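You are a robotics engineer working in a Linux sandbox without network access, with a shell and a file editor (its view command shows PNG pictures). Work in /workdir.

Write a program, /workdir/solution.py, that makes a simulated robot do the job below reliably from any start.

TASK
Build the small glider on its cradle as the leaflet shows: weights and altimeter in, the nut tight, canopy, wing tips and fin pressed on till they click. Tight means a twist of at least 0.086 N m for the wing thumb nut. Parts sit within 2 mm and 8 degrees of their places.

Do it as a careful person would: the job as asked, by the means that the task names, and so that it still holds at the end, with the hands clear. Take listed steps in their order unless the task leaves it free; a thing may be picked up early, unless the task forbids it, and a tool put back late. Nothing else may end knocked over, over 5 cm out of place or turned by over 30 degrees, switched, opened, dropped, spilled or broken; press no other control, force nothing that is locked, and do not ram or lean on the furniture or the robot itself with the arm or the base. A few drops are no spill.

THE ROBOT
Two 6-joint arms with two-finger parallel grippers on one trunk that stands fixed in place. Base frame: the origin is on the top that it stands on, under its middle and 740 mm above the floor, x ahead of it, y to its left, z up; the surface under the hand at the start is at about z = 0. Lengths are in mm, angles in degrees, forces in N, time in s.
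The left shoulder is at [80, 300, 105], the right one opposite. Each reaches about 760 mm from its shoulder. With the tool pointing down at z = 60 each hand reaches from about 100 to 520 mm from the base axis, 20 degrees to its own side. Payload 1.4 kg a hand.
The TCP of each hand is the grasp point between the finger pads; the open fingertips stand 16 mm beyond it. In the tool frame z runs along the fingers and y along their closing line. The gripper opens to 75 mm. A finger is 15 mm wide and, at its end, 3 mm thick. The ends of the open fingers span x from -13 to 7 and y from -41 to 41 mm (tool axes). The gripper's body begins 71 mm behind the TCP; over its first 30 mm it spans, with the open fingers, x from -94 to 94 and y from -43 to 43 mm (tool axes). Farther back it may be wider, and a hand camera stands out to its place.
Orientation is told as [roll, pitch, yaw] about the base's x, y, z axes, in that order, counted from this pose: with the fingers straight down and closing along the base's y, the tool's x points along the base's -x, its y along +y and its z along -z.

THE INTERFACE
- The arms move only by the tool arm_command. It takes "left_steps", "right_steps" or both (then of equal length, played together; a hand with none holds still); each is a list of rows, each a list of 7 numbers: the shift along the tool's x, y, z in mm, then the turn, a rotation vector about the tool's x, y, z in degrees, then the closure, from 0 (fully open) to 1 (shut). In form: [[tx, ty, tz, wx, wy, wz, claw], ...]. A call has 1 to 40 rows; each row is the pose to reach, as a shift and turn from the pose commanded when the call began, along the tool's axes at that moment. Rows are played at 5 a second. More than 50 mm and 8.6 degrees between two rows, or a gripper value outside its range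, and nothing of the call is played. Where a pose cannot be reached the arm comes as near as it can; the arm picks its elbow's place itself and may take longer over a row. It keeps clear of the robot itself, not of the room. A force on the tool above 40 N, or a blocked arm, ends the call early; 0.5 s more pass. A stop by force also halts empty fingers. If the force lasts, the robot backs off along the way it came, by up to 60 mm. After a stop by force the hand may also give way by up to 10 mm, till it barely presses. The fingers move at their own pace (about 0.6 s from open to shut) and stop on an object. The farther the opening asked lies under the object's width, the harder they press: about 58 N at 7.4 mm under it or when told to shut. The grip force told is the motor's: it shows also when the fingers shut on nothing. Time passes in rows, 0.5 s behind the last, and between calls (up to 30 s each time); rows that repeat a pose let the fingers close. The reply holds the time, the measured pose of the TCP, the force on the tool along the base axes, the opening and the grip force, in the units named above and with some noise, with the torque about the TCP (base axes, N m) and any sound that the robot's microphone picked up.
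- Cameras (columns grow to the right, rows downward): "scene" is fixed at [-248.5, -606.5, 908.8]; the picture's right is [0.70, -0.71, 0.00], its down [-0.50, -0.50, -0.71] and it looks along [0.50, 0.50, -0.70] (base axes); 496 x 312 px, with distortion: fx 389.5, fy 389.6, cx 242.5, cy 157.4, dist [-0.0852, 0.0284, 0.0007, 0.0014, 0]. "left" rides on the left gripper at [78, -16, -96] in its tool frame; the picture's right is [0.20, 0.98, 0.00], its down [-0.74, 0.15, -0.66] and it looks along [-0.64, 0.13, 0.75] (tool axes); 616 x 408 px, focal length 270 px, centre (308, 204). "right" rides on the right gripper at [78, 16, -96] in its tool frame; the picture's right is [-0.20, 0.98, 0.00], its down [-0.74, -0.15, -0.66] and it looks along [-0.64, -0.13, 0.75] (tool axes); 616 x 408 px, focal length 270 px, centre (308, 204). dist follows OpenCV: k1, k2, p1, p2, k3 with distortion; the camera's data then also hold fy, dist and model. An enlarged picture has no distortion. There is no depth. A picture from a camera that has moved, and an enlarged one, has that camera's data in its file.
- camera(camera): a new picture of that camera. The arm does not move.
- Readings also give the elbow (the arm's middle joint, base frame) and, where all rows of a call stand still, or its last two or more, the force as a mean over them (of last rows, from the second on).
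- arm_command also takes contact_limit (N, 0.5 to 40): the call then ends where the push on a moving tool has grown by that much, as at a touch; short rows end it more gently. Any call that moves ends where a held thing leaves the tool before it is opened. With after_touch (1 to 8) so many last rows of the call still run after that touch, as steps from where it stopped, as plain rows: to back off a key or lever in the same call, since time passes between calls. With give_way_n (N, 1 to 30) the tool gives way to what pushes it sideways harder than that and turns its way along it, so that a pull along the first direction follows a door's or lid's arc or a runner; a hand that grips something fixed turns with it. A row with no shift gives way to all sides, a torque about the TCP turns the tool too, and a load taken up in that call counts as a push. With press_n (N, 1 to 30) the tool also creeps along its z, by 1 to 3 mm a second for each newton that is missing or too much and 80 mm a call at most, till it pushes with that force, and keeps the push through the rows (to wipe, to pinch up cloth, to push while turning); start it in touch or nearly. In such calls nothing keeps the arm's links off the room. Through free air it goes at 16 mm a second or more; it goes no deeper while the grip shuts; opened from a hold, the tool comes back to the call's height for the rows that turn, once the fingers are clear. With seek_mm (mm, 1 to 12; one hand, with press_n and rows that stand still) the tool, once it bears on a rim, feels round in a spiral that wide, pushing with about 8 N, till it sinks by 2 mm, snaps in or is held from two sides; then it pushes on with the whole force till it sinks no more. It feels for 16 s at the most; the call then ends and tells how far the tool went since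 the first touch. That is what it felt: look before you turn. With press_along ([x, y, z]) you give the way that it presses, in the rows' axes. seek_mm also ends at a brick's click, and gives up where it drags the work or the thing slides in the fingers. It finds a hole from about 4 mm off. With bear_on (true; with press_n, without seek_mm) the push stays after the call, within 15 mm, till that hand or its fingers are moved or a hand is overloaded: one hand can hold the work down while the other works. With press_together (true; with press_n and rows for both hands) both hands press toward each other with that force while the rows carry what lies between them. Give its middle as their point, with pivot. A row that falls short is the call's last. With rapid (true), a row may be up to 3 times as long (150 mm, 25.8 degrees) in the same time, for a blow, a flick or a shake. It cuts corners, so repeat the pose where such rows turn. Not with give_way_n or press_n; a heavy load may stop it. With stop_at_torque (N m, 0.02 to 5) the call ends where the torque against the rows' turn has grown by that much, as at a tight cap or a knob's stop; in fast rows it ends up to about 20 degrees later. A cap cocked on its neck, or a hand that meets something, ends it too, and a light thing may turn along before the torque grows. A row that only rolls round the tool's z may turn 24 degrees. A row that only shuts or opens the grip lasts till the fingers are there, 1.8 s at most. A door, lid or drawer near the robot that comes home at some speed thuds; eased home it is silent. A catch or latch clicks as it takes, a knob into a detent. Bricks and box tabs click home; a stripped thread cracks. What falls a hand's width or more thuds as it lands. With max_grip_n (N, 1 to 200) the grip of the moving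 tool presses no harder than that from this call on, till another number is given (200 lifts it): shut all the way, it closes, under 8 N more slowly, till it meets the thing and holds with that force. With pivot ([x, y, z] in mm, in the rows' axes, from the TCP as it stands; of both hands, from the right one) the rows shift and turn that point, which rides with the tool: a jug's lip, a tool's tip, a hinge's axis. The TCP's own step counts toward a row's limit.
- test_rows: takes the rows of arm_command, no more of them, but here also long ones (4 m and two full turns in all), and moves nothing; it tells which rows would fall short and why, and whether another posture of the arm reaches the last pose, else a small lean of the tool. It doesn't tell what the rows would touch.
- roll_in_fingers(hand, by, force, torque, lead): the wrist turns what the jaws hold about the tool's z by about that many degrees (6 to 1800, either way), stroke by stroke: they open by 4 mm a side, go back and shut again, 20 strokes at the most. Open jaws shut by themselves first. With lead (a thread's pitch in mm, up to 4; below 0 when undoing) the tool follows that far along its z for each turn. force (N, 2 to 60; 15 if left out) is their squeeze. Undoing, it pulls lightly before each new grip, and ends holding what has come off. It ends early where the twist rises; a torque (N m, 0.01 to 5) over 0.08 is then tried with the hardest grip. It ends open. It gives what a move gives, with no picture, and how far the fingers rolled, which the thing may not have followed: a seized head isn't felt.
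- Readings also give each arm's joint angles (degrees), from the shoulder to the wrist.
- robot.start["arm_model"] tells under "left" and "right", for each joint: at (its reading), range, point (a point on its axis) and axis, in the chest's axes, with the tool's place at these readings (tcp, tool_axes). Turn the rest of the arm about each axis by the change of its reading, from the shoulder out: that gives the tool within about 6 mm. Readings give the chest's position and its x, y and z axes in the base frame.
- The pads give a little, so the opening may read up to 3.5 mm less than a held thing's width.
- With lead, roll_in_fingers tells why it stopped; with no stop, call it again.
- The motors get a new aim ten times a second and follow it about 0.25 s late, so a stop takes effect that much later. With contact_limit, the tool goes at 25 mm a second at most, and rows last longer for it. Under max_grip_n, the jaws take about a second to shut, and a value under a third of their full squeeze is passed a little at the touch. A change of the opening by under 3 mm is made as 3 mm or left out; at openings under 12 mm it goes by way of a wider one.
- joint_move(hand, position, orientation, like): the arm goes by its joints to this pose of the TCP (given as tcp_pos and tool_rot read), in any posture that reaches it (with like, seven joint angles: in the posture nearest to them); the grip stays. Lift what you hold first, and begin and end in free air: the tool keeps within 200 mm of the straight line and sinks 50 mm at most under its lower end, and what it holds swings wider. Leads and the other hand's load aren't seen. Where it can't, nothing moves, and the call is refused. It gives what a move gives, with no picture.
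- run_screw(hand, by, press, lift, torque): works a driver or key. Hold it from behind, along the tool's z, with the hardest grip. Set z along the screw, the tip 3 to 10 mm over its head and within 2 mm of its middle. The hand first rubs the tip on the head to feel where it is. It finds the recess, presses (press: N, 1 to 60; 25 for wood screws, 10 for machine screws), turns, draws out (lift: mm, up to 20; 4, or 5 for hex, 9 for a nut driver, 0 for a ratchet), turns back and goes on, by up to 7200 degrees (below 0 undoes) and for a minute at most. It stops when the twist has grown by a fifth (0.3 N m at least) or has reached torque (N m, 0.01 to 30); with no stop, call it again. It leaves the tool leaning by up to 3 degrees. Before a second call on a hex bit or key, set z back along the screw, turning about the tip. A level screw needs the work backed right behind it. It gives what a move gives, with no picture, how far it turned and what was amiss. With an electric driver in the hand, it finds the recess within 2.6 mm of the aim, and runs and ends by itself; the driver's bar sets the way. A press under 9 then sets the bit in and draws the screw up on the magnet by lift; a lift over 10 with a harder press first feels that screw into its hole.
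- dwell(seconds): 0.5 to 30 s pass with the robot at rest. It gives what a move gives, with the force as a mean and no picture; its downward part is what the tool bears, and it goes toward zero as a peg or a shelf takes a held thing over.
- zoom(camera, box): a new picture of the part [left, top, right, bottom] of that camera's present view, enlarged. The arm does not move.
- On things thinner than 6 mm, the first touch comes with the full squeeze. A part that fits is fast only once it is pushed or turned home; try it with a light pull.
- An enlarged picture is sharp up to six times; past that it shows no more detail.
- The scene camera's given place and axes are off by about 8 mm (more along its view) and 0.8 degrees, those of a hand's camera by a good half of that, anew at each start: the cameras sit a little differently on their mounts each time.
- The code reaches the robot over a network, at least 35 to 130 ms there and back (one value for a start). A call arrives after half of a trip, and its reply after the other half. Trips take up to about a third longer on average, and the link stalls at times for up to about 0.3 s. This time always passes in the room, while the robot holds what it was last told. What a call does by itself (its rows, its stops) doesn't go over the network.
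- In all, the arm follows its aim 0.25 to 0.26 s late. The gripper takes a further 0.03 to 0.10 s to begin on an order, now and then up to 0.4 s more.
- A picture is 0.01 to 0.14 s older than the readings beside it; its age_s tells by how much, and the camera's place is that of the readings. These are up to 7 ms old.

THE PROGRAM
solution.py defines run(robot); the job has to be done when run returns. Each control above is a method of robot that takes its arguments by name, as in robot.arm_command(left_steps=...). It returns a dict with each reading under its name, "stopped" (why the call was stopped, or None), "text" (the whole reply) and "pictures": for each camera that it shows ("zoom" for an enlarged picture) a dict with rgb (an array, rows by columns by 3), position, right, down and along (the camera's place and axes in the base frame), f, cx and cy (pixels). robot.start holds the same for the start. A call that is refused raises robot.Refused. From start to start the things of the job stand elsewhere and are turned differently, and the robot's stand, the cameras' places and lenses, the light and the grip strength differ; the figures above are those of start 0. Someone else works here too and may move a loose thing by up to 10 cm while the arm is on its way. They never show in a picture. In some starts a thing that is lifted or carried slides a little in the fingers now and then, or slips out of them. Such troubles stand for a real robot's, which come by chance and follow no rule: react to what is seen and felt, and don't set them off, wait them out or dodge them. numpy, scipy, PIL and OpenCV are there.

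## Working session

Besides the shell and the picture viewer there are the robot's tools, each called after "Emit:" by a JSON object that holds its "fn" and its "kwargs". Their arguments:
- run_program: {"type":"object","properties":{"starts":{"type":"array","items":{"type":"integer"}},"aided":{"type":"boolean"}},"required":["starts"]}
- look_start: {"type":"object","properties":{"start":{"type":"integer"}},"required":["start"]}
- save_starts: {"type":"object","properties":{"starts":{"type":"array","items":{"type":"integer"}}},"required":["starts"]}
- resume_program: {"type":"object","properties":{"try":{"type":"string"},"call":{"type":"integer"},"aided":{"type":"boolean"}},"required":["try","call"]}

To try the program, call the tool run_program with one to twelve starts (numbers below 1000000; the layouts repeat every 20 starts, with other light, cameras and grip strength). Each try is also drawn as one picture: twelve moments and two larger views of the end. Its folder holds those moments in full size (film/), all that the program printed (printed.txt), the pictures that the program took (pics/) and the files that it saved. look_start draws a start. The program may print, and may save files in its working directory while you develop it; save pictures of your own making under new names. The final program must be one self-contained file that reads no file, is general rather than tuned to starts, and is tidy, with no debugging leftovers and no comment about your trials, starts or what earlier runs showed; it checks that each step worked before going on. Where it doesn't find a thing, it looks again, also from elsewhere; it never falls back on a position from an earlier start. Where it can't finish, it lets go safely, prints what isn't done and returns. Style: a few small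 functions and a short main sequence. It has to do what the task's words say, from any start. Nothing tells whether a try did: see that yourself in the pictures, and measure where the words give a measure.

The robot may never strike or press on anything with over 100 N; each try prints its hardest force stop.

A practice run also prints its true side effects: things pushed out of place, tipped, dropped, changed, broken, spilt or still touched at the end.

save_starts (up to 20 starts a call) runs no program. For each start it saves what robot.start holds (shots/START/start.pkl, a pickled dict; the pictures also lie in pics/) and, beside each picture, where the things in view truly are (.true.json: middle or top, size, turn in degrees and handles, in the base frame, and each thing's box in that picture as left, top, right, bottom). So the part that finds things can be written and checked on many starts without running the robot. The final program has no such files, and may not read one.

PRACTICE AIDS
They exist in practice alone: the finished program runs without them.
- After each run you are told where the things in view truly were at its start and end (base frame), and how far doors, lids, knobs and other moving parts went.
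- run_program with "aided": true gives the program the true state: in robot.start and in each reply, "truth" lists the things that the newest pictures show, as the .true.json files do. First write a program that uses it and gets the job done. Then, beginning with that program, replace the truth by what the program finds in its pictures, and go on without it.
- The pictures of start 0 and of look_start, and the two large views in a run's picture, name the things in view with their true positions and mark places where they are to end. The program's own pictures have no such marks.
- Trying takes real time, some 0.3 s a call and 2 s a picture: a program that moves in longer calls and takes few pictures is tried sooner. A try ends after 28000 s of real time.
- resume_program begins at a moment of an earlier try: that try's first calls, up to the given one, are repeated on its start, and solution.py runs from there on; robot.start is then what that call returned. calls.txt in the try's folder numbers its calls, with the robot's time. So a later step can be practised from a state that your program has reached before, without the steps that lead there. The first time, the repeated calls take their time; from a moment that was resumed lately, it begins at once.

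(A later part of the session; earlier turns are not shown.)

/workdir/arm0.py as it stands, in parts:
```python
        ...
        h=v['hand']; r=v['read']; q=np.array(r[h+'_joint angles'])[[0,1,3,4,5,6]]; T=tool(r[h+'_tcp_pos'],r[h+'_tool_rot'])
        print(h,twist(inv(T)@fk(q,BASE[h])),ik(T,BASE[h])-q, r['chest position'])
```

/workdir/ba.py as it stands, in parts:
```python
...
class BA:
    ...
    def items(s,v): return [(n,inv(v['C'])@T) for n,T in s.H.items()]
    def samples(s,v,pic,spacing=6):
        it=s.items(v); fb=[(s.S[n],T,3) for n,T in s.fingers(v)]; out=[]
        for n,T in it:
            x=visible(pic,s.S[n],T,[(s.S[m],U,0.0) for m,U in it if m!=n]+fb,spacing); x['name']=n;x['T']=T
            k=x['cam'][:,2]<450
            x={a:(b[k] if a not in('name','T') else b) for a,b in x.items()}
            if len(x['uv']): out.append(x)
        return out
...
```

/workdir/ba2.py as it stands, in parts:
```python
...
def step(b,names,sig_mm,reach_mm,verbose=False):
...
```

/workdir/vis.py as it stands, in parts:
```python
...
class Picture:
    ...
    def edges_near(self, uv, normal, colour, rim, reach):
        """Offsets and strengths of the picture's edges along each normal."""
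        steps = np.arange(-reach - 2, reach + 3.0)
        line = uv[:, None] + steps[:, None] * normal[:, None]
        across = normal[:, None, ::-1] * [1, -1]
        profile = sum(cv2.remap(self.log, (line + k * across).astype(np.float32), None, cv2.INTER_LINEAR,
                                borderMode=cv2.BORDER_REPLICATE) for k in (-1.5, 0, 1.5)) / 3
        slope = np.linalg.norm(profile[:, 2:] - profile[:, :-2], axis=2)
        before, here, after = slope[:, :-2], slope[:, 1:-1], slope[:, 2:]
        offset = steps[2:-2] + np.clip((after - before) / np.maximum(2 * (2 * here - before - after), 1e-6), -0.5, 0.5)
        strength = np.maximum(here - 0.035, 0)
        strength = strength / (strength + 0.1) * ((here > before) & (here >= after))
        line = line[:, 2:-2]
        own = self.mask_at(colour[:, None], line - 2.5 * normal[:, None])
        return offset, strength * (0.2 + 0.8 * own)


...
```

View /workdir/pics/a.png

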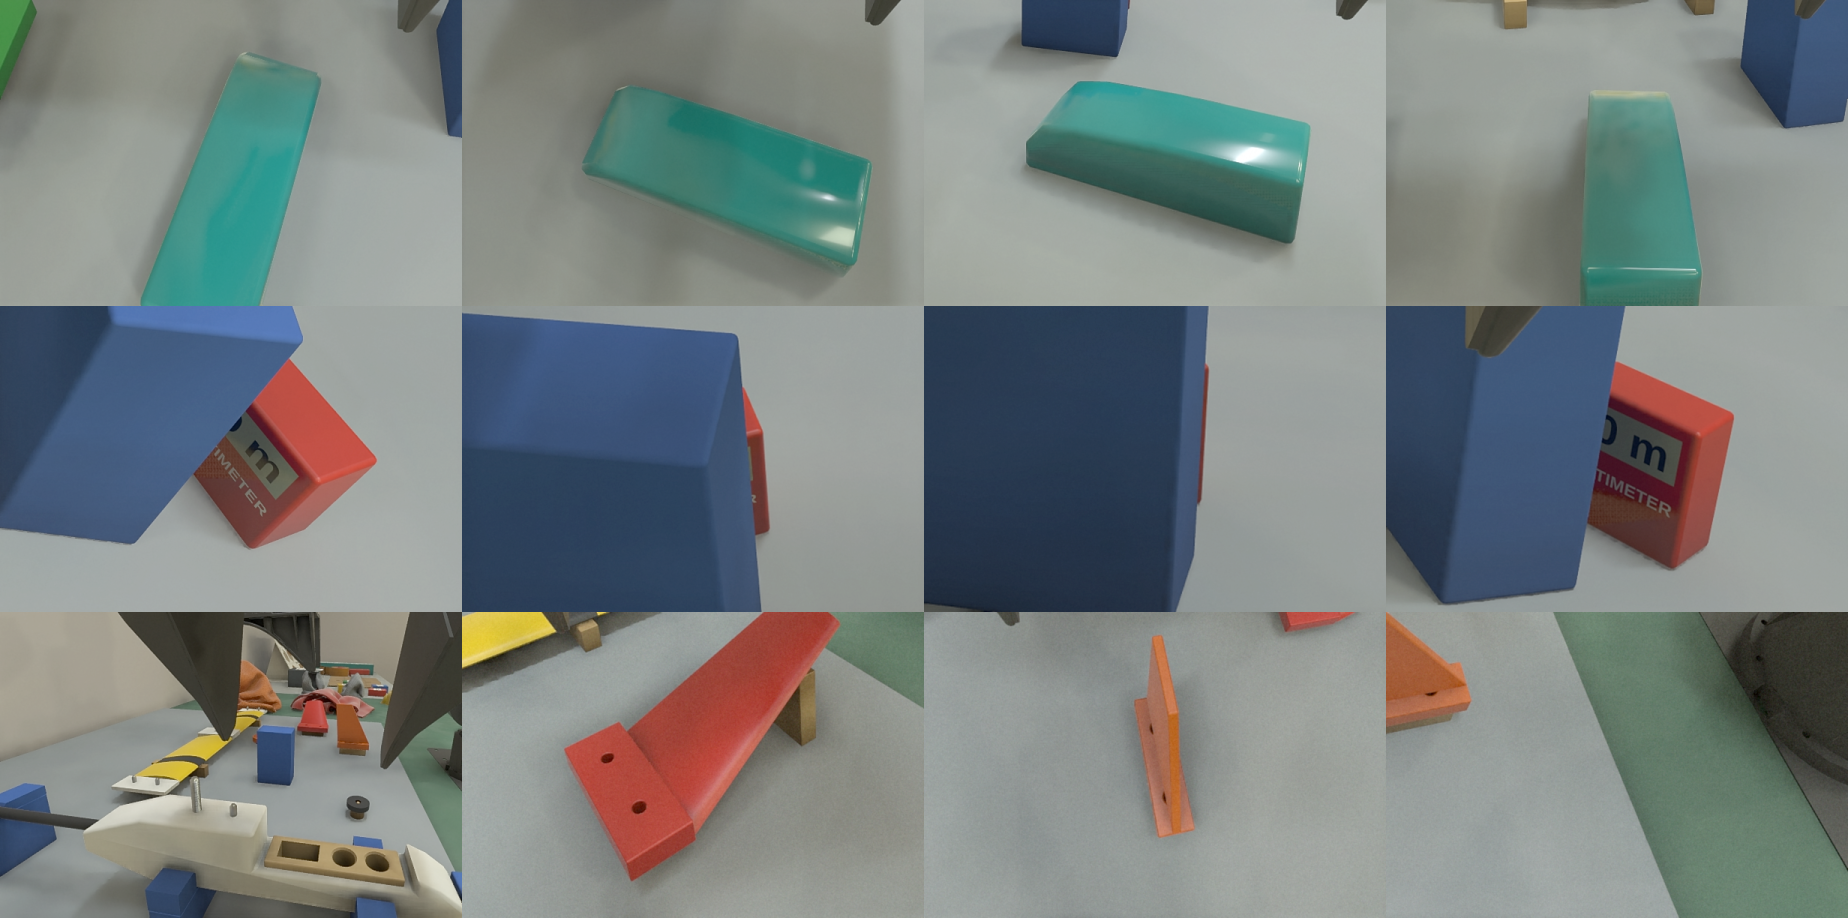

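```bash
mkdir -p /workdir/src; cd /workdir/src; cat > a_geom.py <<'E'
"""Builds the small glider on its cradle, guided by the two hand cameras.

Lengths are in mm and angles in degrees. Poses are 4x4 matrices in the frame of the rigging board: its origin lies on
the table under the middle of the fuselage, x runs to the tail and z up. A step is a shift and a rotation vector.
"""
import itertools
from dataclasses import dataclass

import cv2
import numpy as np
from numpy.linalg import inv, norm
from scipy.spatial import ConvexHull
from scipy.spatial.transform import Rotation

X, Y, Z = np.eye(3)
STILL = np.zeros(6)


class Setback(Exception):
    """Something did not go as planned; the step has to be taken up again."""


# ------------------------------------------------------------------------------------------------------------- poses

def unit(v):
    return v / np.maximum(norm(v, axis=-1, keepdims=True), 1e-12)


def pose(shift=(0, 0, 0), turn=(0, 0, 0)):
    shift, turn = np.broadcast_arrays(np.array(shift, float), np.array(turn, float))
    T = np.tile(np.eye(4), shift.shape[:-1] + (1, 1))
    T[..., :3, :3] = Rotation.from_rotvec(np.radians(turn).reshape(-1, 3)).as_matrix().reshape(turn.shape + (3,))
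    T[..., :3, 3] = shift
    return T


def turned(axis, angle):
    return pose(turn=np.multiply.outer(angle, axis))


def frame(origin, x, y, z):
    T = pose(origin)
    T[:3, :3] = Rotation.from_matrix(np.transpose([x, y, z])).as_matrix()
    return T


def raised(T, height):
    return pose(np.multiply.outer(height, Z)) @ T


def apply(T, points):
    return points @ np.swapaxes(T[..., :3, :3], -1, -2) + T[..., None, :3, 3]


def nudged(T, step):
    """The pose after a step along the outer axes, turned about its own origin."""
    out = pose(turn=step[..., 3:]) @ T
    out[..., :3, 3] = T[..., :3, 3] + step[..., :3]
    return out


def step_between(A, B):
    R = B[..., :3, :3] @ np.swapaxes(A[..., :3, :3], -1, -2)
    turn = np.degrees(Rotation.from_matrix(R.reshape(-1, 3, 3)).as_rotvec()).reshape(R.shape[:-1])
    return np.concatenate([B[..., :3, 3] - A[..., :3, 3], turn], -1)


def spread(shift, turn):
    return np.repeat([shift, turn], 3).astype(float)


# ------------------------------------------------------------------------------------------------------------ shapes

HUES = dict(red=(0, 13, 0.4), orange=(19, 13, 0.5), brass=(43, 14, 0.4), tan=(33, 16, 0.25), yellow=(50, 14, 0.4),
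            green=(120, 25, 0.3), teal=(176, 16, 0.25), blue=(220, 22, 0.3))  # hue, half width, least saturation
COLOURS = ["line", "plain", "dark", *HUES]


class Solid:
    """The convex hull of some points, grown by a fillet. Only the edges of exact solids are matched in pictures."""

    def __init__(self, points, colour, fillet=0.0, exact=True):
        self.points, self.colour, self.fillet = np.array(points, float), colour, fillet
        hull = ConvexHull(self.points)
        normals = hull.equations[:, :3]
        self.planes = np.unique(hull.equations.round(5), axis=0) - [0, 0, 0, fillet]
        self.edges = [(*np.delete(face, k), normals[i], normals[j])
                      for i, face in enumerate(hull.simplices) for k, j in enumerate(hull.neighbors[i])
                      if i < j and normals[i] @ normals[j] < 0.99995]
        self.exact = exact
        self.low, self.high = self.points.min(0) - fillet, self.points.max(0) + fillet
        self.corners = self.points + 0.8 * fillet * np.sign(self.points - (self.low + self.high) / 2)


class Mark:
    """A line on an upper face: the rim of a hole or a change of colour."""
    colour, fillet, exact, planes = "line", 0.0, True, None

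    def __init__(self, points, closed=True):
        self.points = np.array(points, float)
        self.edges = [(i, (i + 1) % len(points), Z, Z) for i in range(len(points) - (not closed))]


class Shape:
    def __init__(self, pieces):
        rows = [(p.points[a], p.points[b], n, m, p.fillet, COLOURS.index(p.colour), p.exact)
                for p in pieces for a, b, n, m in p.edges]
        self.a, self.b, self.n1, self.n2, self.fillet, self.colour, self.exact = map(np.array, zip(*rows))
        self.crease = (((self.n1 * self.n2).sum(1) < 0.8) & (self.fillet < 0.9)) | (self.colour == 0)
        self.solids = [p for p in pieces if p.planes is not None]
        self.corners = np.vstack([p.corners for p in self.solids])
        self.low, self.high = self.corners.min(0), self.corners.max(0)
        self.middle = (self.low + self.high) / 2

    def cloud(self, spacing):
        """Points along all edges."""
        points = np.vstack([np.linspace(a, b, int(norm(b - a) / spacing) + 2) for a, b in zip(self.a, self.b)])
        return points[np.unique((points / spacing * 2).round(), axis=0, return_index=True)[1]]

    def distance(self, points, reach):
        """How far the points lie outside the shape, up to the reach."""
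        out = np.full(points.shape[:-1], float(reach))
        near = ((points > self.low - reach) & (points < self.high + reach)).all(-1)
        points, found = points[near], out[near]
        for solid in self.solids if len(points) else ():
            i = np.flatnonzero(((points > solid.low - reach) & (points < solid.high + reach)).all(1))
            found[i] = np.minimum(found[i], (points[i] @ solid.planes[:, :3].T + solid.planes[:, 3]).max(1))
        out[near] = found
        return out

    def hides(self, eye, points, margin):
        """Which points lie behind the shape, grown by the margin, as seen from the eye."""
        hidden = np.zeros(len(points), bool)
        lengths, rays = norm(points - eye, axis=1), unit(points - eye)
        to = np.array([(p.low + p.high) / 2 for p in self.solids]) - eye
        radii = np.array([norm(p.high - p.low) / 2 for p in self.solids]) + 2 * abs(margin)
        along = rays @ to.T
        near = ((to ** 2).sum(1) - along ** 2 < radii ** 2) & (along - radii < lengths[:, None])
        for k in np.flatnonzero(near.any(0)):
            i, planes = np.flatnonzero(near[:, k] & ~hidden), self.solids[k].planes
            slope = rays[i] @ planes[:, :3].T
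            t = -(planes[:, :3] @ eye + planes[:, 3] - margin) / np.where(abs(slope) < 1e-9, 1e-9, slope)
            enter, leave = np.where(slope < 0, t, 0).max(1), np.where(slope < 0, np.inf, t).min(1)
            hidden[i] = enter < np.minimum(leave, lengths[i])
        return hidden

    def outline(self, eye, spacing):
        """Points along the edges that face the eye, about so many radians apart."""
        a, b = self.a, self.b
        ray = (a + b) / 2 - eye
        facing1, facing2 = -(self.n1 * unit(ray)).sum(1), -(self.n2 * unit(ray)).sum(1)
        rim = (facing1 > 0) != (facing2 > 0)
        mirroring = (self.colour == COLOURS.index("teal")) & (np.maximum(facing1, facing2) < 0.3)
        shown = self.exact & ((rim & ~mirroring) | ((facing1 > 0) & self.crease))
        side = np.cross(b - a, ray)
        count = np.minimum(norm(side, axis=1) / (ray ** 2).sum(1) / spacing, 150) * shown
        total = np.cumsum(count)
        marks = np.arange(0.5, total[-1])
        e = np.searchsorted(total, marks)
        t = (total[e] - marks) / count[e]
        mean, side = unit(self.n1 + self.n2)[e], unit(side)[e]
        side *= np.sign((side * mean).sum(1) + 1e-9)[:, None]
        point = a[e] + t[:, None] * (b - a)[e] + self.fillet[e, None] * np.where(rim[e, None], side, mean)
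        return dict(point=point, along=unit(b - a)[e], out=side, colour=self.colour[e], rim=rim[e])


def box(x, y, z, colour, fillet=0.3, exact=True):
    return Solid(list(itertools.product(*[(min(v) + fillet, max(v) - fillet) for v in (x, y, z)])), colour, fillet, exact)


def ring(x, y, z, radius, count=24):
    angles = np.arange(count) * 2 * np.pi / count
    return np.c_[x + radius * np.cos(angles), y + radius * np.sin(angles), np.full(count, z)]


def drum(height, radius, colour, fillet=0.2):
    return Solid(np.r_[ring(0, 0, fillet, radius - fillet), ring(0, 0, height - fillet, radius - fillet)], colour, fillet)


def pin(x, y, foot, top, radius):
    levels = (foot, radius), (top - 1.1 * radius, radius), (top, 0.45 * radius)
    return Solid(np.vstack([ring(x, y, z, r, 12) for z, r in levels]), "plain")


def mirrored(points):
    return [(x, side * y, z) for x, y, z in points for side in (1, -1)]


def oblong(x, y, z):
    return Mark([(x[0], y[0], z), (x[1], y[0], z), (x[1], y[1], z), (x[0], y[1], z)])


E
cat > b_kit.py <<'E'
# ----------------------------------------------------------------------------------------------------------- the kit

BOARD_X, BOARD_Y, BOARD_TOP = (-205, 325), (-470, 530), 9.0


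def board_shape():
    pieces = [box((-193.2, -181.1), (-11.9, 11.9), (9, 45.6), "blue"), box((181.4, 192.4), (-7.7, 7.7), (9, 55.7), "blue"),
              oblong(BOARD_X, BOARD_Y, BOARD_TOP), box((-156, -114), (-275, -265), (9, 19), "tan", exact=False),
              box((-142, -128), (-117, -103), (9, 19), "tan", exact=False)]
    for x, floor, top, inner in (((-144.3, -126.2), 34, 47, 15.6), ((-38.9, -20.8), 34, 47, 15.6), ((109.5, 127.7), 51, 58, 5.1)):
        pieces.append(box(x, (-29.85, 29.85), (9, floor), "blue"))
        pieces += [box(x, (side * inner, side * 29.85), (floor, top), "blue") for side in (1, -1)]
    for side, tip in ((1, 330.2), (-1, -345.2)):
        pieces += [box((-59.9, -20.2), (side * 152.1, side * 175.7), (9, 74), "blue"),
                   box((45, 115), -265 + side * np.array([105, 115]), (9, 23), "tan"),
                   box((25, 95), 220 + side * np.array([40, 50]), (9, 23), "tan"),
                   box((-87, -43), (tip - 8, tip + 8), (9, 19), "tan", exact=False),
                   box((-72, -46), tip + side * np.array([70, 78]), (9, 44), "tan", exact=False)]
    return Shape(pieces)


def leaflet_shape():
    return Shape([Solid([(x, y, z) for y in (105, 525) for x, z in ((130, 9), (322, 9), (255, 276), (235, 276))], "plain", exact=False)])


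def fuselage_shape():
    body = [(-70.45, 12.5, 35.5), (-70.45, 12.5, 72.8), (-9.1, 12.5, 72.8), (-12.1, 12.5, 35.5), (28.15, 12.5, 49.35), (28.15, 12.5, 60.1)]
    nose = [(-154.5, 12.5, 35.5), (-154.5, 12.5, 59.5), (-178.5, 4.5, 48.5), (-178.5, 4.5, 44.5)]
    boom = np.r_[ring(54.6, 0, 29.6, 3.35, 16), ring(54.6, 0, 134.6, 3.35, 16)][:, ::-1]
    return Shape([box((-149.65, -76.6), (-10.56, 10.56), (52, 56), "tan", 0.7), oblong((-105.4, -82.8), (-6.2, 6.2), 56),
                  Mark(ring(-137.1, 0, 56, 6.35)), Mark(ring(-119.2, 0, 56, 6.35)),
                  box((-156, -69), (-14, 14), (34, 52), "plain", 1.5, exact=False),
                  Solid(mirrored(body), "plain", 1.5), Solid(mirrored(nose), "plain", 1.5, exact=False), Solid(boom, "dark"),
                  pin(-34, 0, 74.3, 95.25, 2.5), pin(-56, 0, 74.3, 81.35, 2), box((131.65, 180), (-9, 9), (57.1, 60.7), "dark"),
                  pin(143.6, 0, 60.7, 71.2, 2), pin(167.6, 0, 60.7, 71.2, 2)])


def wing_shape():
    profile = [(-29, 0), (-29, 1.9), (-22, 6.3), (-10, 7.45), (8, 5.95), (29, 0.8), (29, 0)]
    pieces = [box((-29, 29), (-16, 16), (0, 7.35), "plain"), Mark(ring(-16, 0, 7.35, 2.38)), Mark(ring(6, 0, 7.35, 2.87))]
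    for side in (1, -1):
        pieces += [Solid([(x, side * y, z) for x, z in profile for y in (16, 155.8)], "yellow"),
                   box((-29, 29), (side * 155.8, side * 180), (0, 4.2), "plain")]
        pieces += [pin(x, side * 168.1, 4.2, 11.4, 2) for x in (-13, 13)]
        pieces += [Mark([(x, side * y, z + 0.05) for x, z in profile[1:-1]], closed=False) for y in (100, 117.8)]
    return Shape(pieces)


def tip_shape(colour, side):
    root = [(-28, 1.75), (27.3, 1.75), (-25, 6.4), (-12, 9.55), (27.3, 2.95)]
    end = [(-8.1, 34), (25.4, 34), (-6.1, 36.85), (1.9, 38.75), (25.4, 35.2)]
    blade = [(x, side * y, z) for y, section in ((11.35, root), (94.9, end)) for x, z in section]
    return Shape([box((-28, 28), (-side * 11.5, side * 11.35), (0, 8.45), colour), Solid(blade, colour),
                  Mark(ring(13, 0, 8.45, 2.33)), Mark(ring(-13, 0, 8.45, 2.33))])


def tailplane_shape():
    plate = mirrored([(x, y, z) for x, y in ((-24, 9.9), (-4.1, 80), (24, 80)) for z in (0, 2.6)])
    return Shape([Solid(plate, "yellow"), Mark(ring(12, 0, 2.6, 2.3)), Mark(ring(-12, 0, 2.6, 2.3))])


def fin_shape():
    blade = mirrored([(-23.9, 1.43, 8.8), (23.7, 1.43, 8.8), (6.1, 1.43, 67.7), (28.75, 1.43, 67.7)])
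    return Shape([box((-24, 24), (-6.5, 6.5), (0, 8.8), "orange"), Solid(blade, "orange")])


def canopy_shape():
    profile = [(-39, 1.5), (39, 1.5), (-39, 7.5), (-24, 18), (-5, 20.5), (39, 20)]
    return Shape([Solid(mirrored([(x, 12.5, z) for x, z in profile]), "teal", 1.5)])


def finger_shape(side):
    """A finger in the tool's frame, with its inner face at y = 0."""
    sections = [(16, -6.5, 5.3, 5.3, 2.7), (-13.2, -28.2, 9.2, 7.7, 6), (-50, -58, 1.2, 9.2, 20), (-66, -94, 2, 9.2, 25)]
    rings = [[(back, 0, z), (front, 0, z), (back, side * thick, z), (outer, side * thick, z)] for z, back, front, outer, thick in sections]
    return Shape([Solid(a + b, "dark", exact=k < 2) for k, (a, b) in enumerate(zip(rings, rings[1:]))])


FINGERS = {side: finger_shape(side) for side in (1, -1)}
HAND_BODY = Shape([box((-94, 10), (-45, 45), (-101, -68), "dark", exact=False),
                   box((-80, -8), (-36, 36), (-215, -101), "dark", exact=False)])


@dataclass
class Grasp:
    tool: np.ndarray  # the tool's pose in the thing's frame
    width: float
    cost: float


def pinches(point, closing, approach, width, most_lean=40, cants=(0,), depths=(4,), cost=0.0):
    """Grasps that reach as far as the point. They lean about the closing line, or cant it against the thing."""
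    grasps = []
    for side, lean, cant, depth in itertools.product((1, -1), range(-most_lean, most_lean + 1, 5), cants, depths):
        back = depth * np.cos(np.radians(lean)) + 6 * abs(np.sin(np.radians(lean)))
        place = frame(point - back * approach, np.cross(side * closing, approach), side * closing, approach)
        tool = place @ turned(X, cant) @ turned(Y, lean) @ pose((0.6, 0, depth - 16))
        price = cost + (lean / 25) ** 2 + (cant / 8) ** 2 + (max(depths) - depth) / 3
        grasps.append(Grasp(tool, width * np.cos(np.radians(cant)), price))
    return grasps


@dataclass(eq=False)
class Thing:
    name: str
    shape: Shape
    pose: np.ndarray = None
    slack: np.ndarray = None  # how far it may have left that pose, as a step
    colour: str = None
    grasps: list = ()
    twins: np.ndarray = None  # the moves of its own frame that leave it looking the same
    rests: list = ()  # the ways it can lie, as turns from upright
    seat: np.ndarray = None  # its place in the frame of the thing that carries it
    carrier: "Thing" = None
    entry: float = 0.0  # how far above its seat it first meets its hole or pins
    drop: float = 0.0  # how far above its seat it is let go
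    clicks: bool = False


LYING = np.array([1.5, 1.5, 0.15, 0.2, 0.2, 3.0])
MOUNTED = np.array([0.6, 0.6, 0.3, 0.4, 0.2, 0.3])
HELD = spread(0.7, 1.5)


def twins(height, count, flips=True):
    turns = turned(Z, np.arange(count) * 360 / count)
    return np.concatenate([turns, turns @ pose((0, 0, height), 180 * X)]) if flips else turns


def make_kit():
    """The fixtures, and the parts in the leaflet's order. Parts that stand loose have no pose until they are found."""
    fuselage = Thing("fuselage", fuselage_shape(), pose(), MOUNTED)
    fixtures = [Thing("board", board_shape(), pose(), STILL), Thing("leaflet", leaflet_shape(), pose(), STILL), fuselage]
    upright, on_side, on_end, alone = pose(), turned(X, 90), turned(Y, 90), pose()[None]

    def part(name, colour, shape, grasps, seat, entry, home=None, carrier=fuselage, rests=(upright,), twins=alone, **more):
        home = None if home is None else pose(home)
        return Thing(name, shape, home, LYING, colour, grasps, twins, rests, pose(seat), carrier, entry, **more)

    def weight(name, x):
        grasps = pinches(15 * Z, Y, -Z, 12, 55, depths=(4, 1.5))
        return part(name, "brass", Shape([drum(26, 5.9, "brass", 0.5)]), grasps, (x, 0, 39), 17,
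                    rests=(upright, on_end), twins=twins(26, 24), drop=5)

    def tip(colour, side, y):
        return part(colour + " wing tip", colour, tip_shape(colour, side), pinches(1.2 * Z, X, -Z, 56, 25),
                    (0, side * 168.1, 4.2), 7.2, (-65.1, y, 19.1), wing, clicks=True)

    altimeter = part("altimeter", "red", Shape([box((-11.1, 11.1), (-5.7, 5.7), (0, 26), "red", 0.7)]),
                     pinches(15 * Z, Y, -Z, 11.4, 55) + pinches(15 * Z, X, -Z, 22.2, 55, cost=1), (-94.1, 0, 39), 17,
                     rests=(upright, on_side, on_end), twins=twins(26, 2), drop=5)
    canopy = part("canopy", "teal", canopy_shape(), pinches(6 * Z, Y, -Z, 28), (-113.1, 0, 52), 14, clicks=True)
    wing = part("wing", "yellow", wing_shape(), pinches(1.2 * Z, X, -Z, 58, 30), (-40, 0, 74.3), 21, (80, -265, 23))
    washer = part("washer", "dark", Shape([drum(5.05, 11.05, "dark"), Mark(ring(0, 0, 5.05, 2.85))]),
                  pinches(0.2 * Z, Y, -Z, 22, 30), (-34, 0, 81.65), 13.6, (-135.1, -110, 19.05), twins=twins(5.05, 24), drop=2)
    nut = part("nut", "orange", Shape([drum(12, 12.1, "orange"), Mark(ring(0, 0, 12, 2.75))]),
               pinches(2 * Z, Y, -Z, 24, 30), (-34, 0, 86.7), 8.5, twins=twins(12, 24))
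    tailplane = part("tailplane", "yellow", tailplane_shape(), pinches(-3 * Z, X, -Z, 48, 35, cants=range(-16, 17, 4)),
                     (155.6, 0, 60.7), 10.5, (60, 220, 23), drop=3)
    fin = part("fin", "orange", fin_shape(), pinches(18 * Z, Y, -Z, 2.9, 50), (155.6, 0, 63.3), 7.9,
               (-135.1, -269.9, 19), clicks=True)
    return fixtures, [weight("front weight", -137.1), weight("rear weight", -119.2), altimeter, canopy, wing, washer, nut,
                      tip("green", 1, 330.2), tip("red", -1, -345.2), tailplane, fin]


E
cat > c_pic.py <<'E'
# ---------------------------------------------------------------------------------------------------------- pictures

class Picture:
    def __init__(self, data, grey=None):
        self.f, self.centre = data["f"], np.array([data["cx"], data["cy"]]) - 0.5
        self.read = frame(data["position"], data["right"], data["down"], data["along"])
        self.rgb, self.size = data["rgb"], np.array(data["rgb"].shape[1::-1])
        smooth = cv2.GaussianBlur(self.rgb.astype(np.float32), (0, 0), 0.7)
        self.log = np.log(smooth + 30)
        self.grey = self.white_balance(smooth) if grey is None else grey
        hue, saturation, value = cv2.split(cv2.cvtColor(smooth / self.grey, cv2.COLOR_RGB2HSV))
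        masks = [np.ones_like(hue), np.ones_like(hue), np.clip((0.75 - value) / 0.2, 0, 1)]
        for middle, width, least in HUES.values():
            off = abs((hue - middle + 180) % 360 - 180)
            masks.append(np.clip((width - off) / 6 + 0.5, 0, 1) * np.clip((saturation - least) / 0.15 + 0.5, 0, 1) * (value > 0.15))
        self.masks = np.array(masks)

    @staticmethod
    def white_balance(smooth):
        pixels = smooth[::4, ::4].reshape(-1, 3)
        top = pixels.max(1)
        dull = (pixels.min(1) > 0.6 * top) & (top >= np.percentile(top, 40))
        return np.median(pixels[dull] if dull.any() else pixels, axis=0) + 1

    def project(self, points):
        return points[..., :2] / np.maximum(points[..., 2:], 1.0) * self.f + self.centre

    def ray(self, uv):
        return unit(np.r_[(uv - self.centre) / self.f, 1])

    def inside(self, uv, border=4):
        return ((uv > border) & (uv < self.size - 1 - border)).all(-1)

    def lookup(self, maps, colour, uv):
        u, v = np.moveaxis(np.clip(np.rint(uv), 0, self.size - 1).astype(int), -1, 0)
        return maps[colour, v, u]

    def silhouette(self, shape, T, grow=0):
        """The pixels that a shape covers at a pose in the camera's frame."""
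        canvas = np.zeros(self.size[::-1], np.uint8)
        for solid in shape.solids:
            corners = apply(T, solid.corners)
            if corners[:, 2].min() > 8:
                hull = cv2.convexHull(np.clip(self.project(corners) * 8, -1e5, 1e5).round().astype(np.int32))
                cv2.fillConvexPoly(canvas, hull, 1, shift=3)
        return cv2.dilate(canvas, np.ones((2 * grow + 1,) * 2)) > 0

    def edges_near(self, uv, normal, colour, reach):
        """Offsets and strengths of the picture's edges along each normal."""
        steps = np.arange(-reach - 2, reach + 3.0)
        line = uv[:, None] + steps[:, None] * normal[:, None]
        across = normal[:, None, ::-1] * [1, -1]
        profile = sum(cv2.remap(self.log, (line + k * across).astype(np.float32), None, cv2.INTER_LINEAR,
                                borderMode=cv2.BORDER_REPLICATE) for k in (-1.5, 0, 1.5)) / 3
        slope = norm(profile[:, 2:] - profile[:, :-2], axis=2)
        before, here, after = slope[:, :-2], slope[:, 1:-1], slope[:, 2:]
        offset = steps[2:-2] + np.clip((after - before) / np.maximum(2 * (2 * here - before - after), 1e-6), -0.5, 0.5)
        strength = np.maximum(here - 0.035, 0)
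        strength = strength / (strength + 0.1) * ((here > before) & (here >= after))
        own = self.lookup(self.masks, colour[:, None], line[:, 2:-2] - 2.5 * normal[:, None])
        return offset, strength * (0.2 + 0.8 * own)


def visible_edges(picture, camera, shape, T, blockers, spacing=6):
    """Samples of a shape's visible edges. 'pull' tells how a shift of each moves it across its edge in the picture."""
    s = shape.outline((inv(T) @ camera)[:3, 3], spacing / picture.f)
    local, view = s["point"], inv(camera) @ T
    s["point"], s["seen"] = apply(T, local), apply(view, local)
    s["uv"] = picture.project(s["seen"])
    keep = np.flatnonzero((s["seen"][:, 2] > 30) & (s["seen"][:, 2] < 650) & picture.inside(s["uv"]))
    for other, U, margin in [(shape, T, -0.15), *blockers]:
        if len(keep):
            V = inv(U)
            keep = keep[~other.hides((V @ camera)[:3, 3], apply(V, s["point"][keep]), margin)]
    s = {key: values[keep] for key, values in s.items()}
    along, out = (picture.project(s["seen"] + 0.2 * s[key] @ view[:3, :3].T) - s["uv"] for key in ("along", "out"))
    normal = unit(along[:, ::-1] * [1, -1])
    s["normal"] = normal * np.where((normal * out).sum(1) < 0, -1, 1)[:, None]
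    s["scale"] = picture.f / s["seen"][:, 2]
    deeper = -(s["normal"] * s["seen"][:, :2]).sum(1) / s["seen"][:, 2]
    s["pull"] = np.c_[s["normal"], deeper] * s["scale"][:, None] @ camera[:3, :3].T
    return s


def sensitivity(samples, T):
    """How a step of the pose T moves the samples across their edges."""
    return np.c_[samples["pull"], np.radians(np.cross(samples["point"] - T[:3, 3], samples["pull"]))]


def match(offset, strength, expected, sigma):
    """A soft choice among the edges on each normal: their mean offset, and how sure that match is."""
    weight = strength * np.exp(-0.5 * ((offset - expected[:, None]) / sigma[:, None]) ** 2)
    total = weight.sum(1)
    return (weight * offset).sum(1) / (total + 1e-12), total / (total + 0.15)


def hunt(picture, camera, covariance, points, colours):
    """The camera pose, drawn from a wide prior, that puts the points on the borders of their colours."""
    borders = np.zeros_like(picture.masks)
    for colour in np.unique(colours):
        mask = cv2.medianBlur((picture.masks[colour] > 0.5).astype(np.uint8), 3)
        borders[colour] = sum(cv2.distanceTransform(m, cv2.DIST_L2, 3) for m in (mask, 1 - mask))
    random, mean, prior = np.random.default_rng(0), STILL, inv(covariance)
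    chosen = random.permutation(len(points))[:250]
    points, colours = points[chosen], colours[chosen]
    for count, cap in zip((6000, 2000, 1500, *[800] * 7), (40, 30, 25, 20, 15, 12, 9, 7, 5, 4)):
        steps = random.multivariate_normal(mean, covariance, count)
        uv = picture.project(apply(inv(nudged(camera, steps)), points))
        cost = np.minimum(picture.lookup(borders, colours, uv) / cap, 1)
        shaded = (picture.lookup(picture.masks, COLOURS.index("dark"), uv) > 0.5) & (colours != COLOURS.index("dark"))
        cost = np.where(picture.inside(uv), np.where(shaded, np.minimum(cost, 0.7), cost), 0.7).mean(1)
        best = steps[np.argsort(cost + 0.002 * (steps @ prior * steps).sum(1))[:50]]
        mean, covariance = best[:25].mean(0), 1.3 * np.cov(best.T) + 0.03 * covariance
    return nudged(camera, mean)


def fit(pictures, camera, covariance, things, blockers, levels, start=None, held=None):
    """Fits the camera's pose and the things' poses to the edges in pictures taken from one place.

    The held thing and the blockers ride with the camera. Returns the camera's pose and its covariance, and the
    poses of the things.
    """
    count = 6 + 6 * len(things)
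    prior = np.diag(1 / np.maximum(np.concatenate([np.ones(6)] + [t.slack for t in things]), 0.01) ** 2)
    prior[:6, :6] = inv(covariance)
    x = np.zeros(count)
    x[:6] = 0 if start is None else step_between(camera, start)

    def poses():
        eye = nudged(camera, x[:6])
        ride = eye @ inv(camera)
        return eye, ride, [(ride if t is held else np.eye(4)) @ nudged(t.pose, d) for t, d in zip(things, x[6:].reshape(-1, 6))]

    for level in levels:
        eye, ride, places = poses()
        batches = []
        for picture, (k, thing) in itertools.product(pictures, enumerate(things)):
            others = [(t.shape, T, 0.0) for t, T in zip(things, places) if t is not thing]
            s = visible_edges(picture, eye, thing.shape, places[k], others + [(b, ride @ U, m) for b, U, m in blockers])
            if len(s["uv"]):
                J = np.zeros((len(s["uv"]), count))
                J[:, :6], J[:, 6 + 6 * k:12 + 6 * k] = -sensitivity(s, eye) * (thing is not held), sensitivity(s, places[k])
                sigma = np.clip(level * s["scale"], 0.8, 12)
                edges = picture.edges_near(s["uv"], s["normal"], s["colour"], int(2.5 * sigma.max()) + 1)
                batches.append((J, *edges, sigma, sigma ** 2 + (0.3 * s["scale"]) ** 2))
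        change, hessian = np.zeros(count), prior
        for _ in range(5):
            hessian, gradient = prior.copy(), -prior @ x
            for J, offset, strength, sigma, variance in batches:
                residual, sure = match(offset, strength, J @ change, sigma)
                hessian += J.T @ (J * (sure / variance)[:, None])
                gradient += J.T @ (residual * sure / variance)
            change = np.linalg.solve(hessian, gradient)
        x += change
    eye, _, places = poses()
    return eye, inv(hessian)[:6, :6], places


def agreement(pictures, camera, shape, T, blockers):
    """The share of a shape's outline that the pictures show where it should be, and the number of samples."""
    found = []
    for picture in pictures:
        s = visible_edges(picture, camera, shape, T, blockers, spacing=3)
        if len(s["uv"]):
            sigma = np.maximum(0.4 * s["scale"], 1.0)
            offset, strength = picture.edges_near(s["uv"], s["normal"], s["colour"], int(2 * sigma.max()) + 1)
            near = (strength * (abs(offset) < 1.5 * sigma[:, None])).max(1)
            found += list(np.minimum(near / 0.35, 1)[s["rim"]])
    return np.mean(found or [0.0]), len(found)


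E
cat > d_arm.py <<'E'
# ---------------------------------------------------------------------------------------------------------- the arms

SHOULDER, UPPER_ARM, FOREARM, FOREARM_BEND, WRIST = 20.0, 264.0, 252.25, 13.76, 74.0
TOOL = pose(turn=180 * Y) @ pose((44, 0, 166.3))
LOWEST, HIGHEST = np.array([-145, -88, 22, -88, 2, -118]), np.array([145, 118, 175, 88, 178, 118])
STIFFNESS = np.radians([80, 80, 80, 10, 10, 10]) * 1000  # N mm per degree
SHAKE = np.array([0.6, 0, 1, -1, 1, 0.8])  # frees the joints from their friction while the tool nearly keeps its place
OPEN = 75.0


def forward(q):
    """The tool's pose for joint angles, from the arm's base axis at the height of its shoulder."""
    slopes = np.radians(np.cumsum(q[..., 1:4], -1) - [0, FOREARM_BEND, 0])
    links = np.array([UPPER_ARM, FOREARM, WRIST])
    wrist = np.multiply.outer(SHOULDER + np.sin(slopes) @ links, X) + np.multiply.outer(np.cos(slopes) @ links, Z)
    pitch = np.multiply.outer(q[..., 1:4].sum(-1) - 180, Y)
    return turned(Z, q[..., 0]) @ pose(wrist, pitch) @ turned(X, 90 - q[..., 4]) @ turned(Z, -q[..., 5]) @ TOOL


def inverse(T):
    """The joint angles for a pose of the tool; not numbers where the arm is too short."""
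    W = T @ inv(TOOL)
    bearing = np.degrees(np.arctan2(W[..., 1, 3], W[..., 0, 3]))
    W = turned(Z, -bearing) @ W
    pitch = np.arctan2(W[..., 0, 2], W[..., 2, 2])
    roll, yaw = np.arcsin(np.clip(-W[..., 1, 2], -1, 1)), np.arctan2(W[..., 1, 0], W[..., 1, 1])
    r, z = W[..., 0, 3] - SHOULDER + WRIST * np.sin(pitch), W[..., 2, 3] + WRIST * np.cos(pitch)
    cosine = (r * r + z * z - UPPER_ARM ** 2 - FOREARM ** 2) / (2 * UPPER_ARM * FOREARM)
    bend = np.arccos(np.where(abs(cosine) < 1, cosine, np.nan))
    shoulder = np.degrees(np.arctan2(r, z) - np.arctan2(FOREARM * np.sin(bend), UPPER_ARM + FOREARM * np.cos(bend)))
    elbow = np.degrees(bend) + FOREARM_BEND
    return np.stack([bearing, shoulder, elbow, 180 + np.degrees(pitch) - shoulder - elbow,
                     90 - np.degrees(roll), -np.degrees(yaw)], -1)


def joint_room(q):
    """How far the joints are from their nearest stop."""
    return np.nan_to_num(np.minimum(q - LOWEST, HIGHEST - q).min(-1), nan=-99)


def as_pose(step):
    return pose(step[..., :3], step[..., 3:])


class Calibration:
    """A Kalman filter on what lies between an arm's readings and the truth on the board."""
    OFFSETS, SAG, STAND, FLANGE, LOCAL = slice(0, 6), slice(6, 10), slice(10, 16), slice(16, 22), slice(22, 28)
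    LOCAL_SPREAD = spread(0.8, 0.3)

    def __init__(self, stand, stand_spread):
        self.x = np.zeros(28)
        self.x[self.STAND] = stand
        self.P = np.diag(np.r_[[2.5] * 6, [2] * 4, stand_spread, spread(1.5, 0.5), self.LOCAL_SPREAD] ** 2)
        self.last = np.zeros(6)

    @classmethod
    def bending(cls, q, x):
        slopes = np.sin(np.radians(np.cumsum(q[..., 1:4], -1) - [0, FOREARM_BEND, 0]))
        loads = np.stack([0.6 * slopes[..., 0] + 0.4 * slopes[..., 1], slopes[..., 1] - 1 + 0.3 * slopes[..., 2],
                          slopes[..., 2], np.cos(np.radians(q[..., 4]))], -1)
        return x[..., cls.OFFSETS] + (x[..., cls.SAG] * loads) @ np.eye(6)[1:5]

    def tool(self, q, x=None):
        x = self.x if x is None else x
        return as_pose(x[..., self.STAND]) @ forward(q + self.bending(q, x)) @ as_pose(x[..., self.FLANGE] + x[..., self.LOCAL])

    def joints(self, T):
        q = inverse(inv(as_pose(self.x[self.STAND])) @ T @ inv(as_pose(self.x[self.FLANGE] + self.x[self.LOCAL])))
        return q - self.bending(q - self.bending(q, self.x), self.x)

    def jacobian(self, q, mount):
        return step_between(self.tool(q) @ mount, self.tool(q, self.x + 0.01 * np.eye(28)) @ mount).T / 0.01

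    def predict(self, q, mount):
        """The camera's pose and its covariance. The local error is forgotten as the arm moves on."""
        keep = np.ones(28)
        keep[self.LOCAL] = kept = 0.95 * np.exp(-norm(q - self.last) / 25)
        self.x, self.P, self.last = self.x * keep, self.P * np.outer(keep, keep), q
        self.P[self.LOCAL, self.LOCAL] += np.diag((1 - kept ** 2) * self.LOCAL_SPREAD ** 2)
        H = self.jacobian(q, mount)
        return self.tool(q) @ mount, H @ self.P @ H.T

    def correct(self, q, mount, camera, covariance):
        start = self.x
        for _ in range(3):
            H = self.jacobian(q, mount)
            S = H @ self.P @ H.T
            gain = self.P @ H.T @ inv(S)
            self.x = start + gain @ (step_between(self.tool(q) @ mount, camera) + H @ (self.x - start))
        self.P = self.P - gain @ (S - covariance) @ gain.T


class Arm:
    def __init__(self, robot, side):
        self.robot, self.side, self.sign = robot, side, 1 if side == "left" else -1
        model = robot.start["arm_model"][side]
        self.base = pose(np.r_[model["point"][0][:2], model["point"][1][2]] + robot.start["chest position"])
        s = self.sign
        self.mount = frame((78, -16 * s, -96), (0.2 * s, 0.98, 0), (-0.74, 0.15 * s, -0.66), (-0.64, 0.13 * s, 0.75))
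        self.read_mount = self.mount
        self.calibration = None
        self.held = self.grip = None
        self.opening = OPEN
        self.note(robot.start)
        self.aim = self.q

    def note(self, reply):
        self.reply = reply
        turn = Rotation.from_euler("xyz", reply[self.side + "_tool_rot"], degrees=True).as_rotvec(degrees=True)
        self.read = inv(self.base) @ pose(reply[self.side + "_tcp_pos"], turn) @ turned(Y, 180)
        self.q = inverse(self.read)
        self.gap, self.force = reply[self.side + "_finger_gap"], np.array(reply[self.side + "_force"])

    @property
    def tool(self):
        return self.calibration.tool(self.q)

    def joints(self, T):
        return self.calibration.joints(T)

    def jump(self, q):
        """Goes by the joints, which also makes the commanded pose known."""
        T = self.base @ forward(q) @ turned(Y, 180)
        angles = Rotation.from_matrix(T[:3, :3]).as_euler("xyz", degrees=True)
        self.note(self.robot.joint_move(hand=self.side, position=T[:3, 3].tolist(), orientation=angles.tolist()))
        self.aim = q

    def play(self, path, opening=None, **options):
        """Commands the joint angles of the path, a row for each."""
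        self.opening = self.opening if opening is None else opening
        path = np.array(path)
        if joint_room(path).min() < -1:
            raise Setback("the arm cannot reach there")
        for first in range(0, len(path), 20):
            rows = step_between(np.eye(4), inv(forward(self.aim)) @ forward(path[first:first + 20]))
            rows = np.c_[rows, np.full(len(rows), 1 - self.opening / OPEN)]
            self.note(self.robot.arm_command(**{self.side + "_steps": rows.tolist()}, **options))
            self.aim = path[first + len(rows) - 1]
            if self.reply["stopped"]:
                self.aim = self.q
                raise Setback(self.reply["stopped"])

    def route(self, *points, pace=1.0):
        """Rows from the present aim through the given joint angles, eased in and out."""
        points = np.array([self.aim, *points])
        fine = np.vstack([np.linspace(a, b, 12) for a, b in zip(points, points[1:])])
        steps = step_between(forward(fine[:-1]), forward(fine[1:]))
        way = np.r_[0, np.cumsum(np.maximum(norm(steps[:, :3], axis=1) / 40, norm(steps[:, 3:], axis=1) / 7.5) + 1e-6)] / pace
        speeds = np.minimum(np.minimum(ramp := np.arange(1, int(way[-1]) + 4), ramp[::-1]) / 2.5, 1)
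        marks = np.cumsum(speeds) / speeds.sum() * way[-1]
        return np.transpose([np.interp(marks, way, angles) for angles in fine.T])

    def fingers(self, tool, margin):
        parts = [(shape, tool @ pose(side * self.gap / 2 * Y), margin) for side, shape in FINGERS.items()]
        return parts + [(HAND_BODY, tool, margin)]


E
```

```text
(no output)
```

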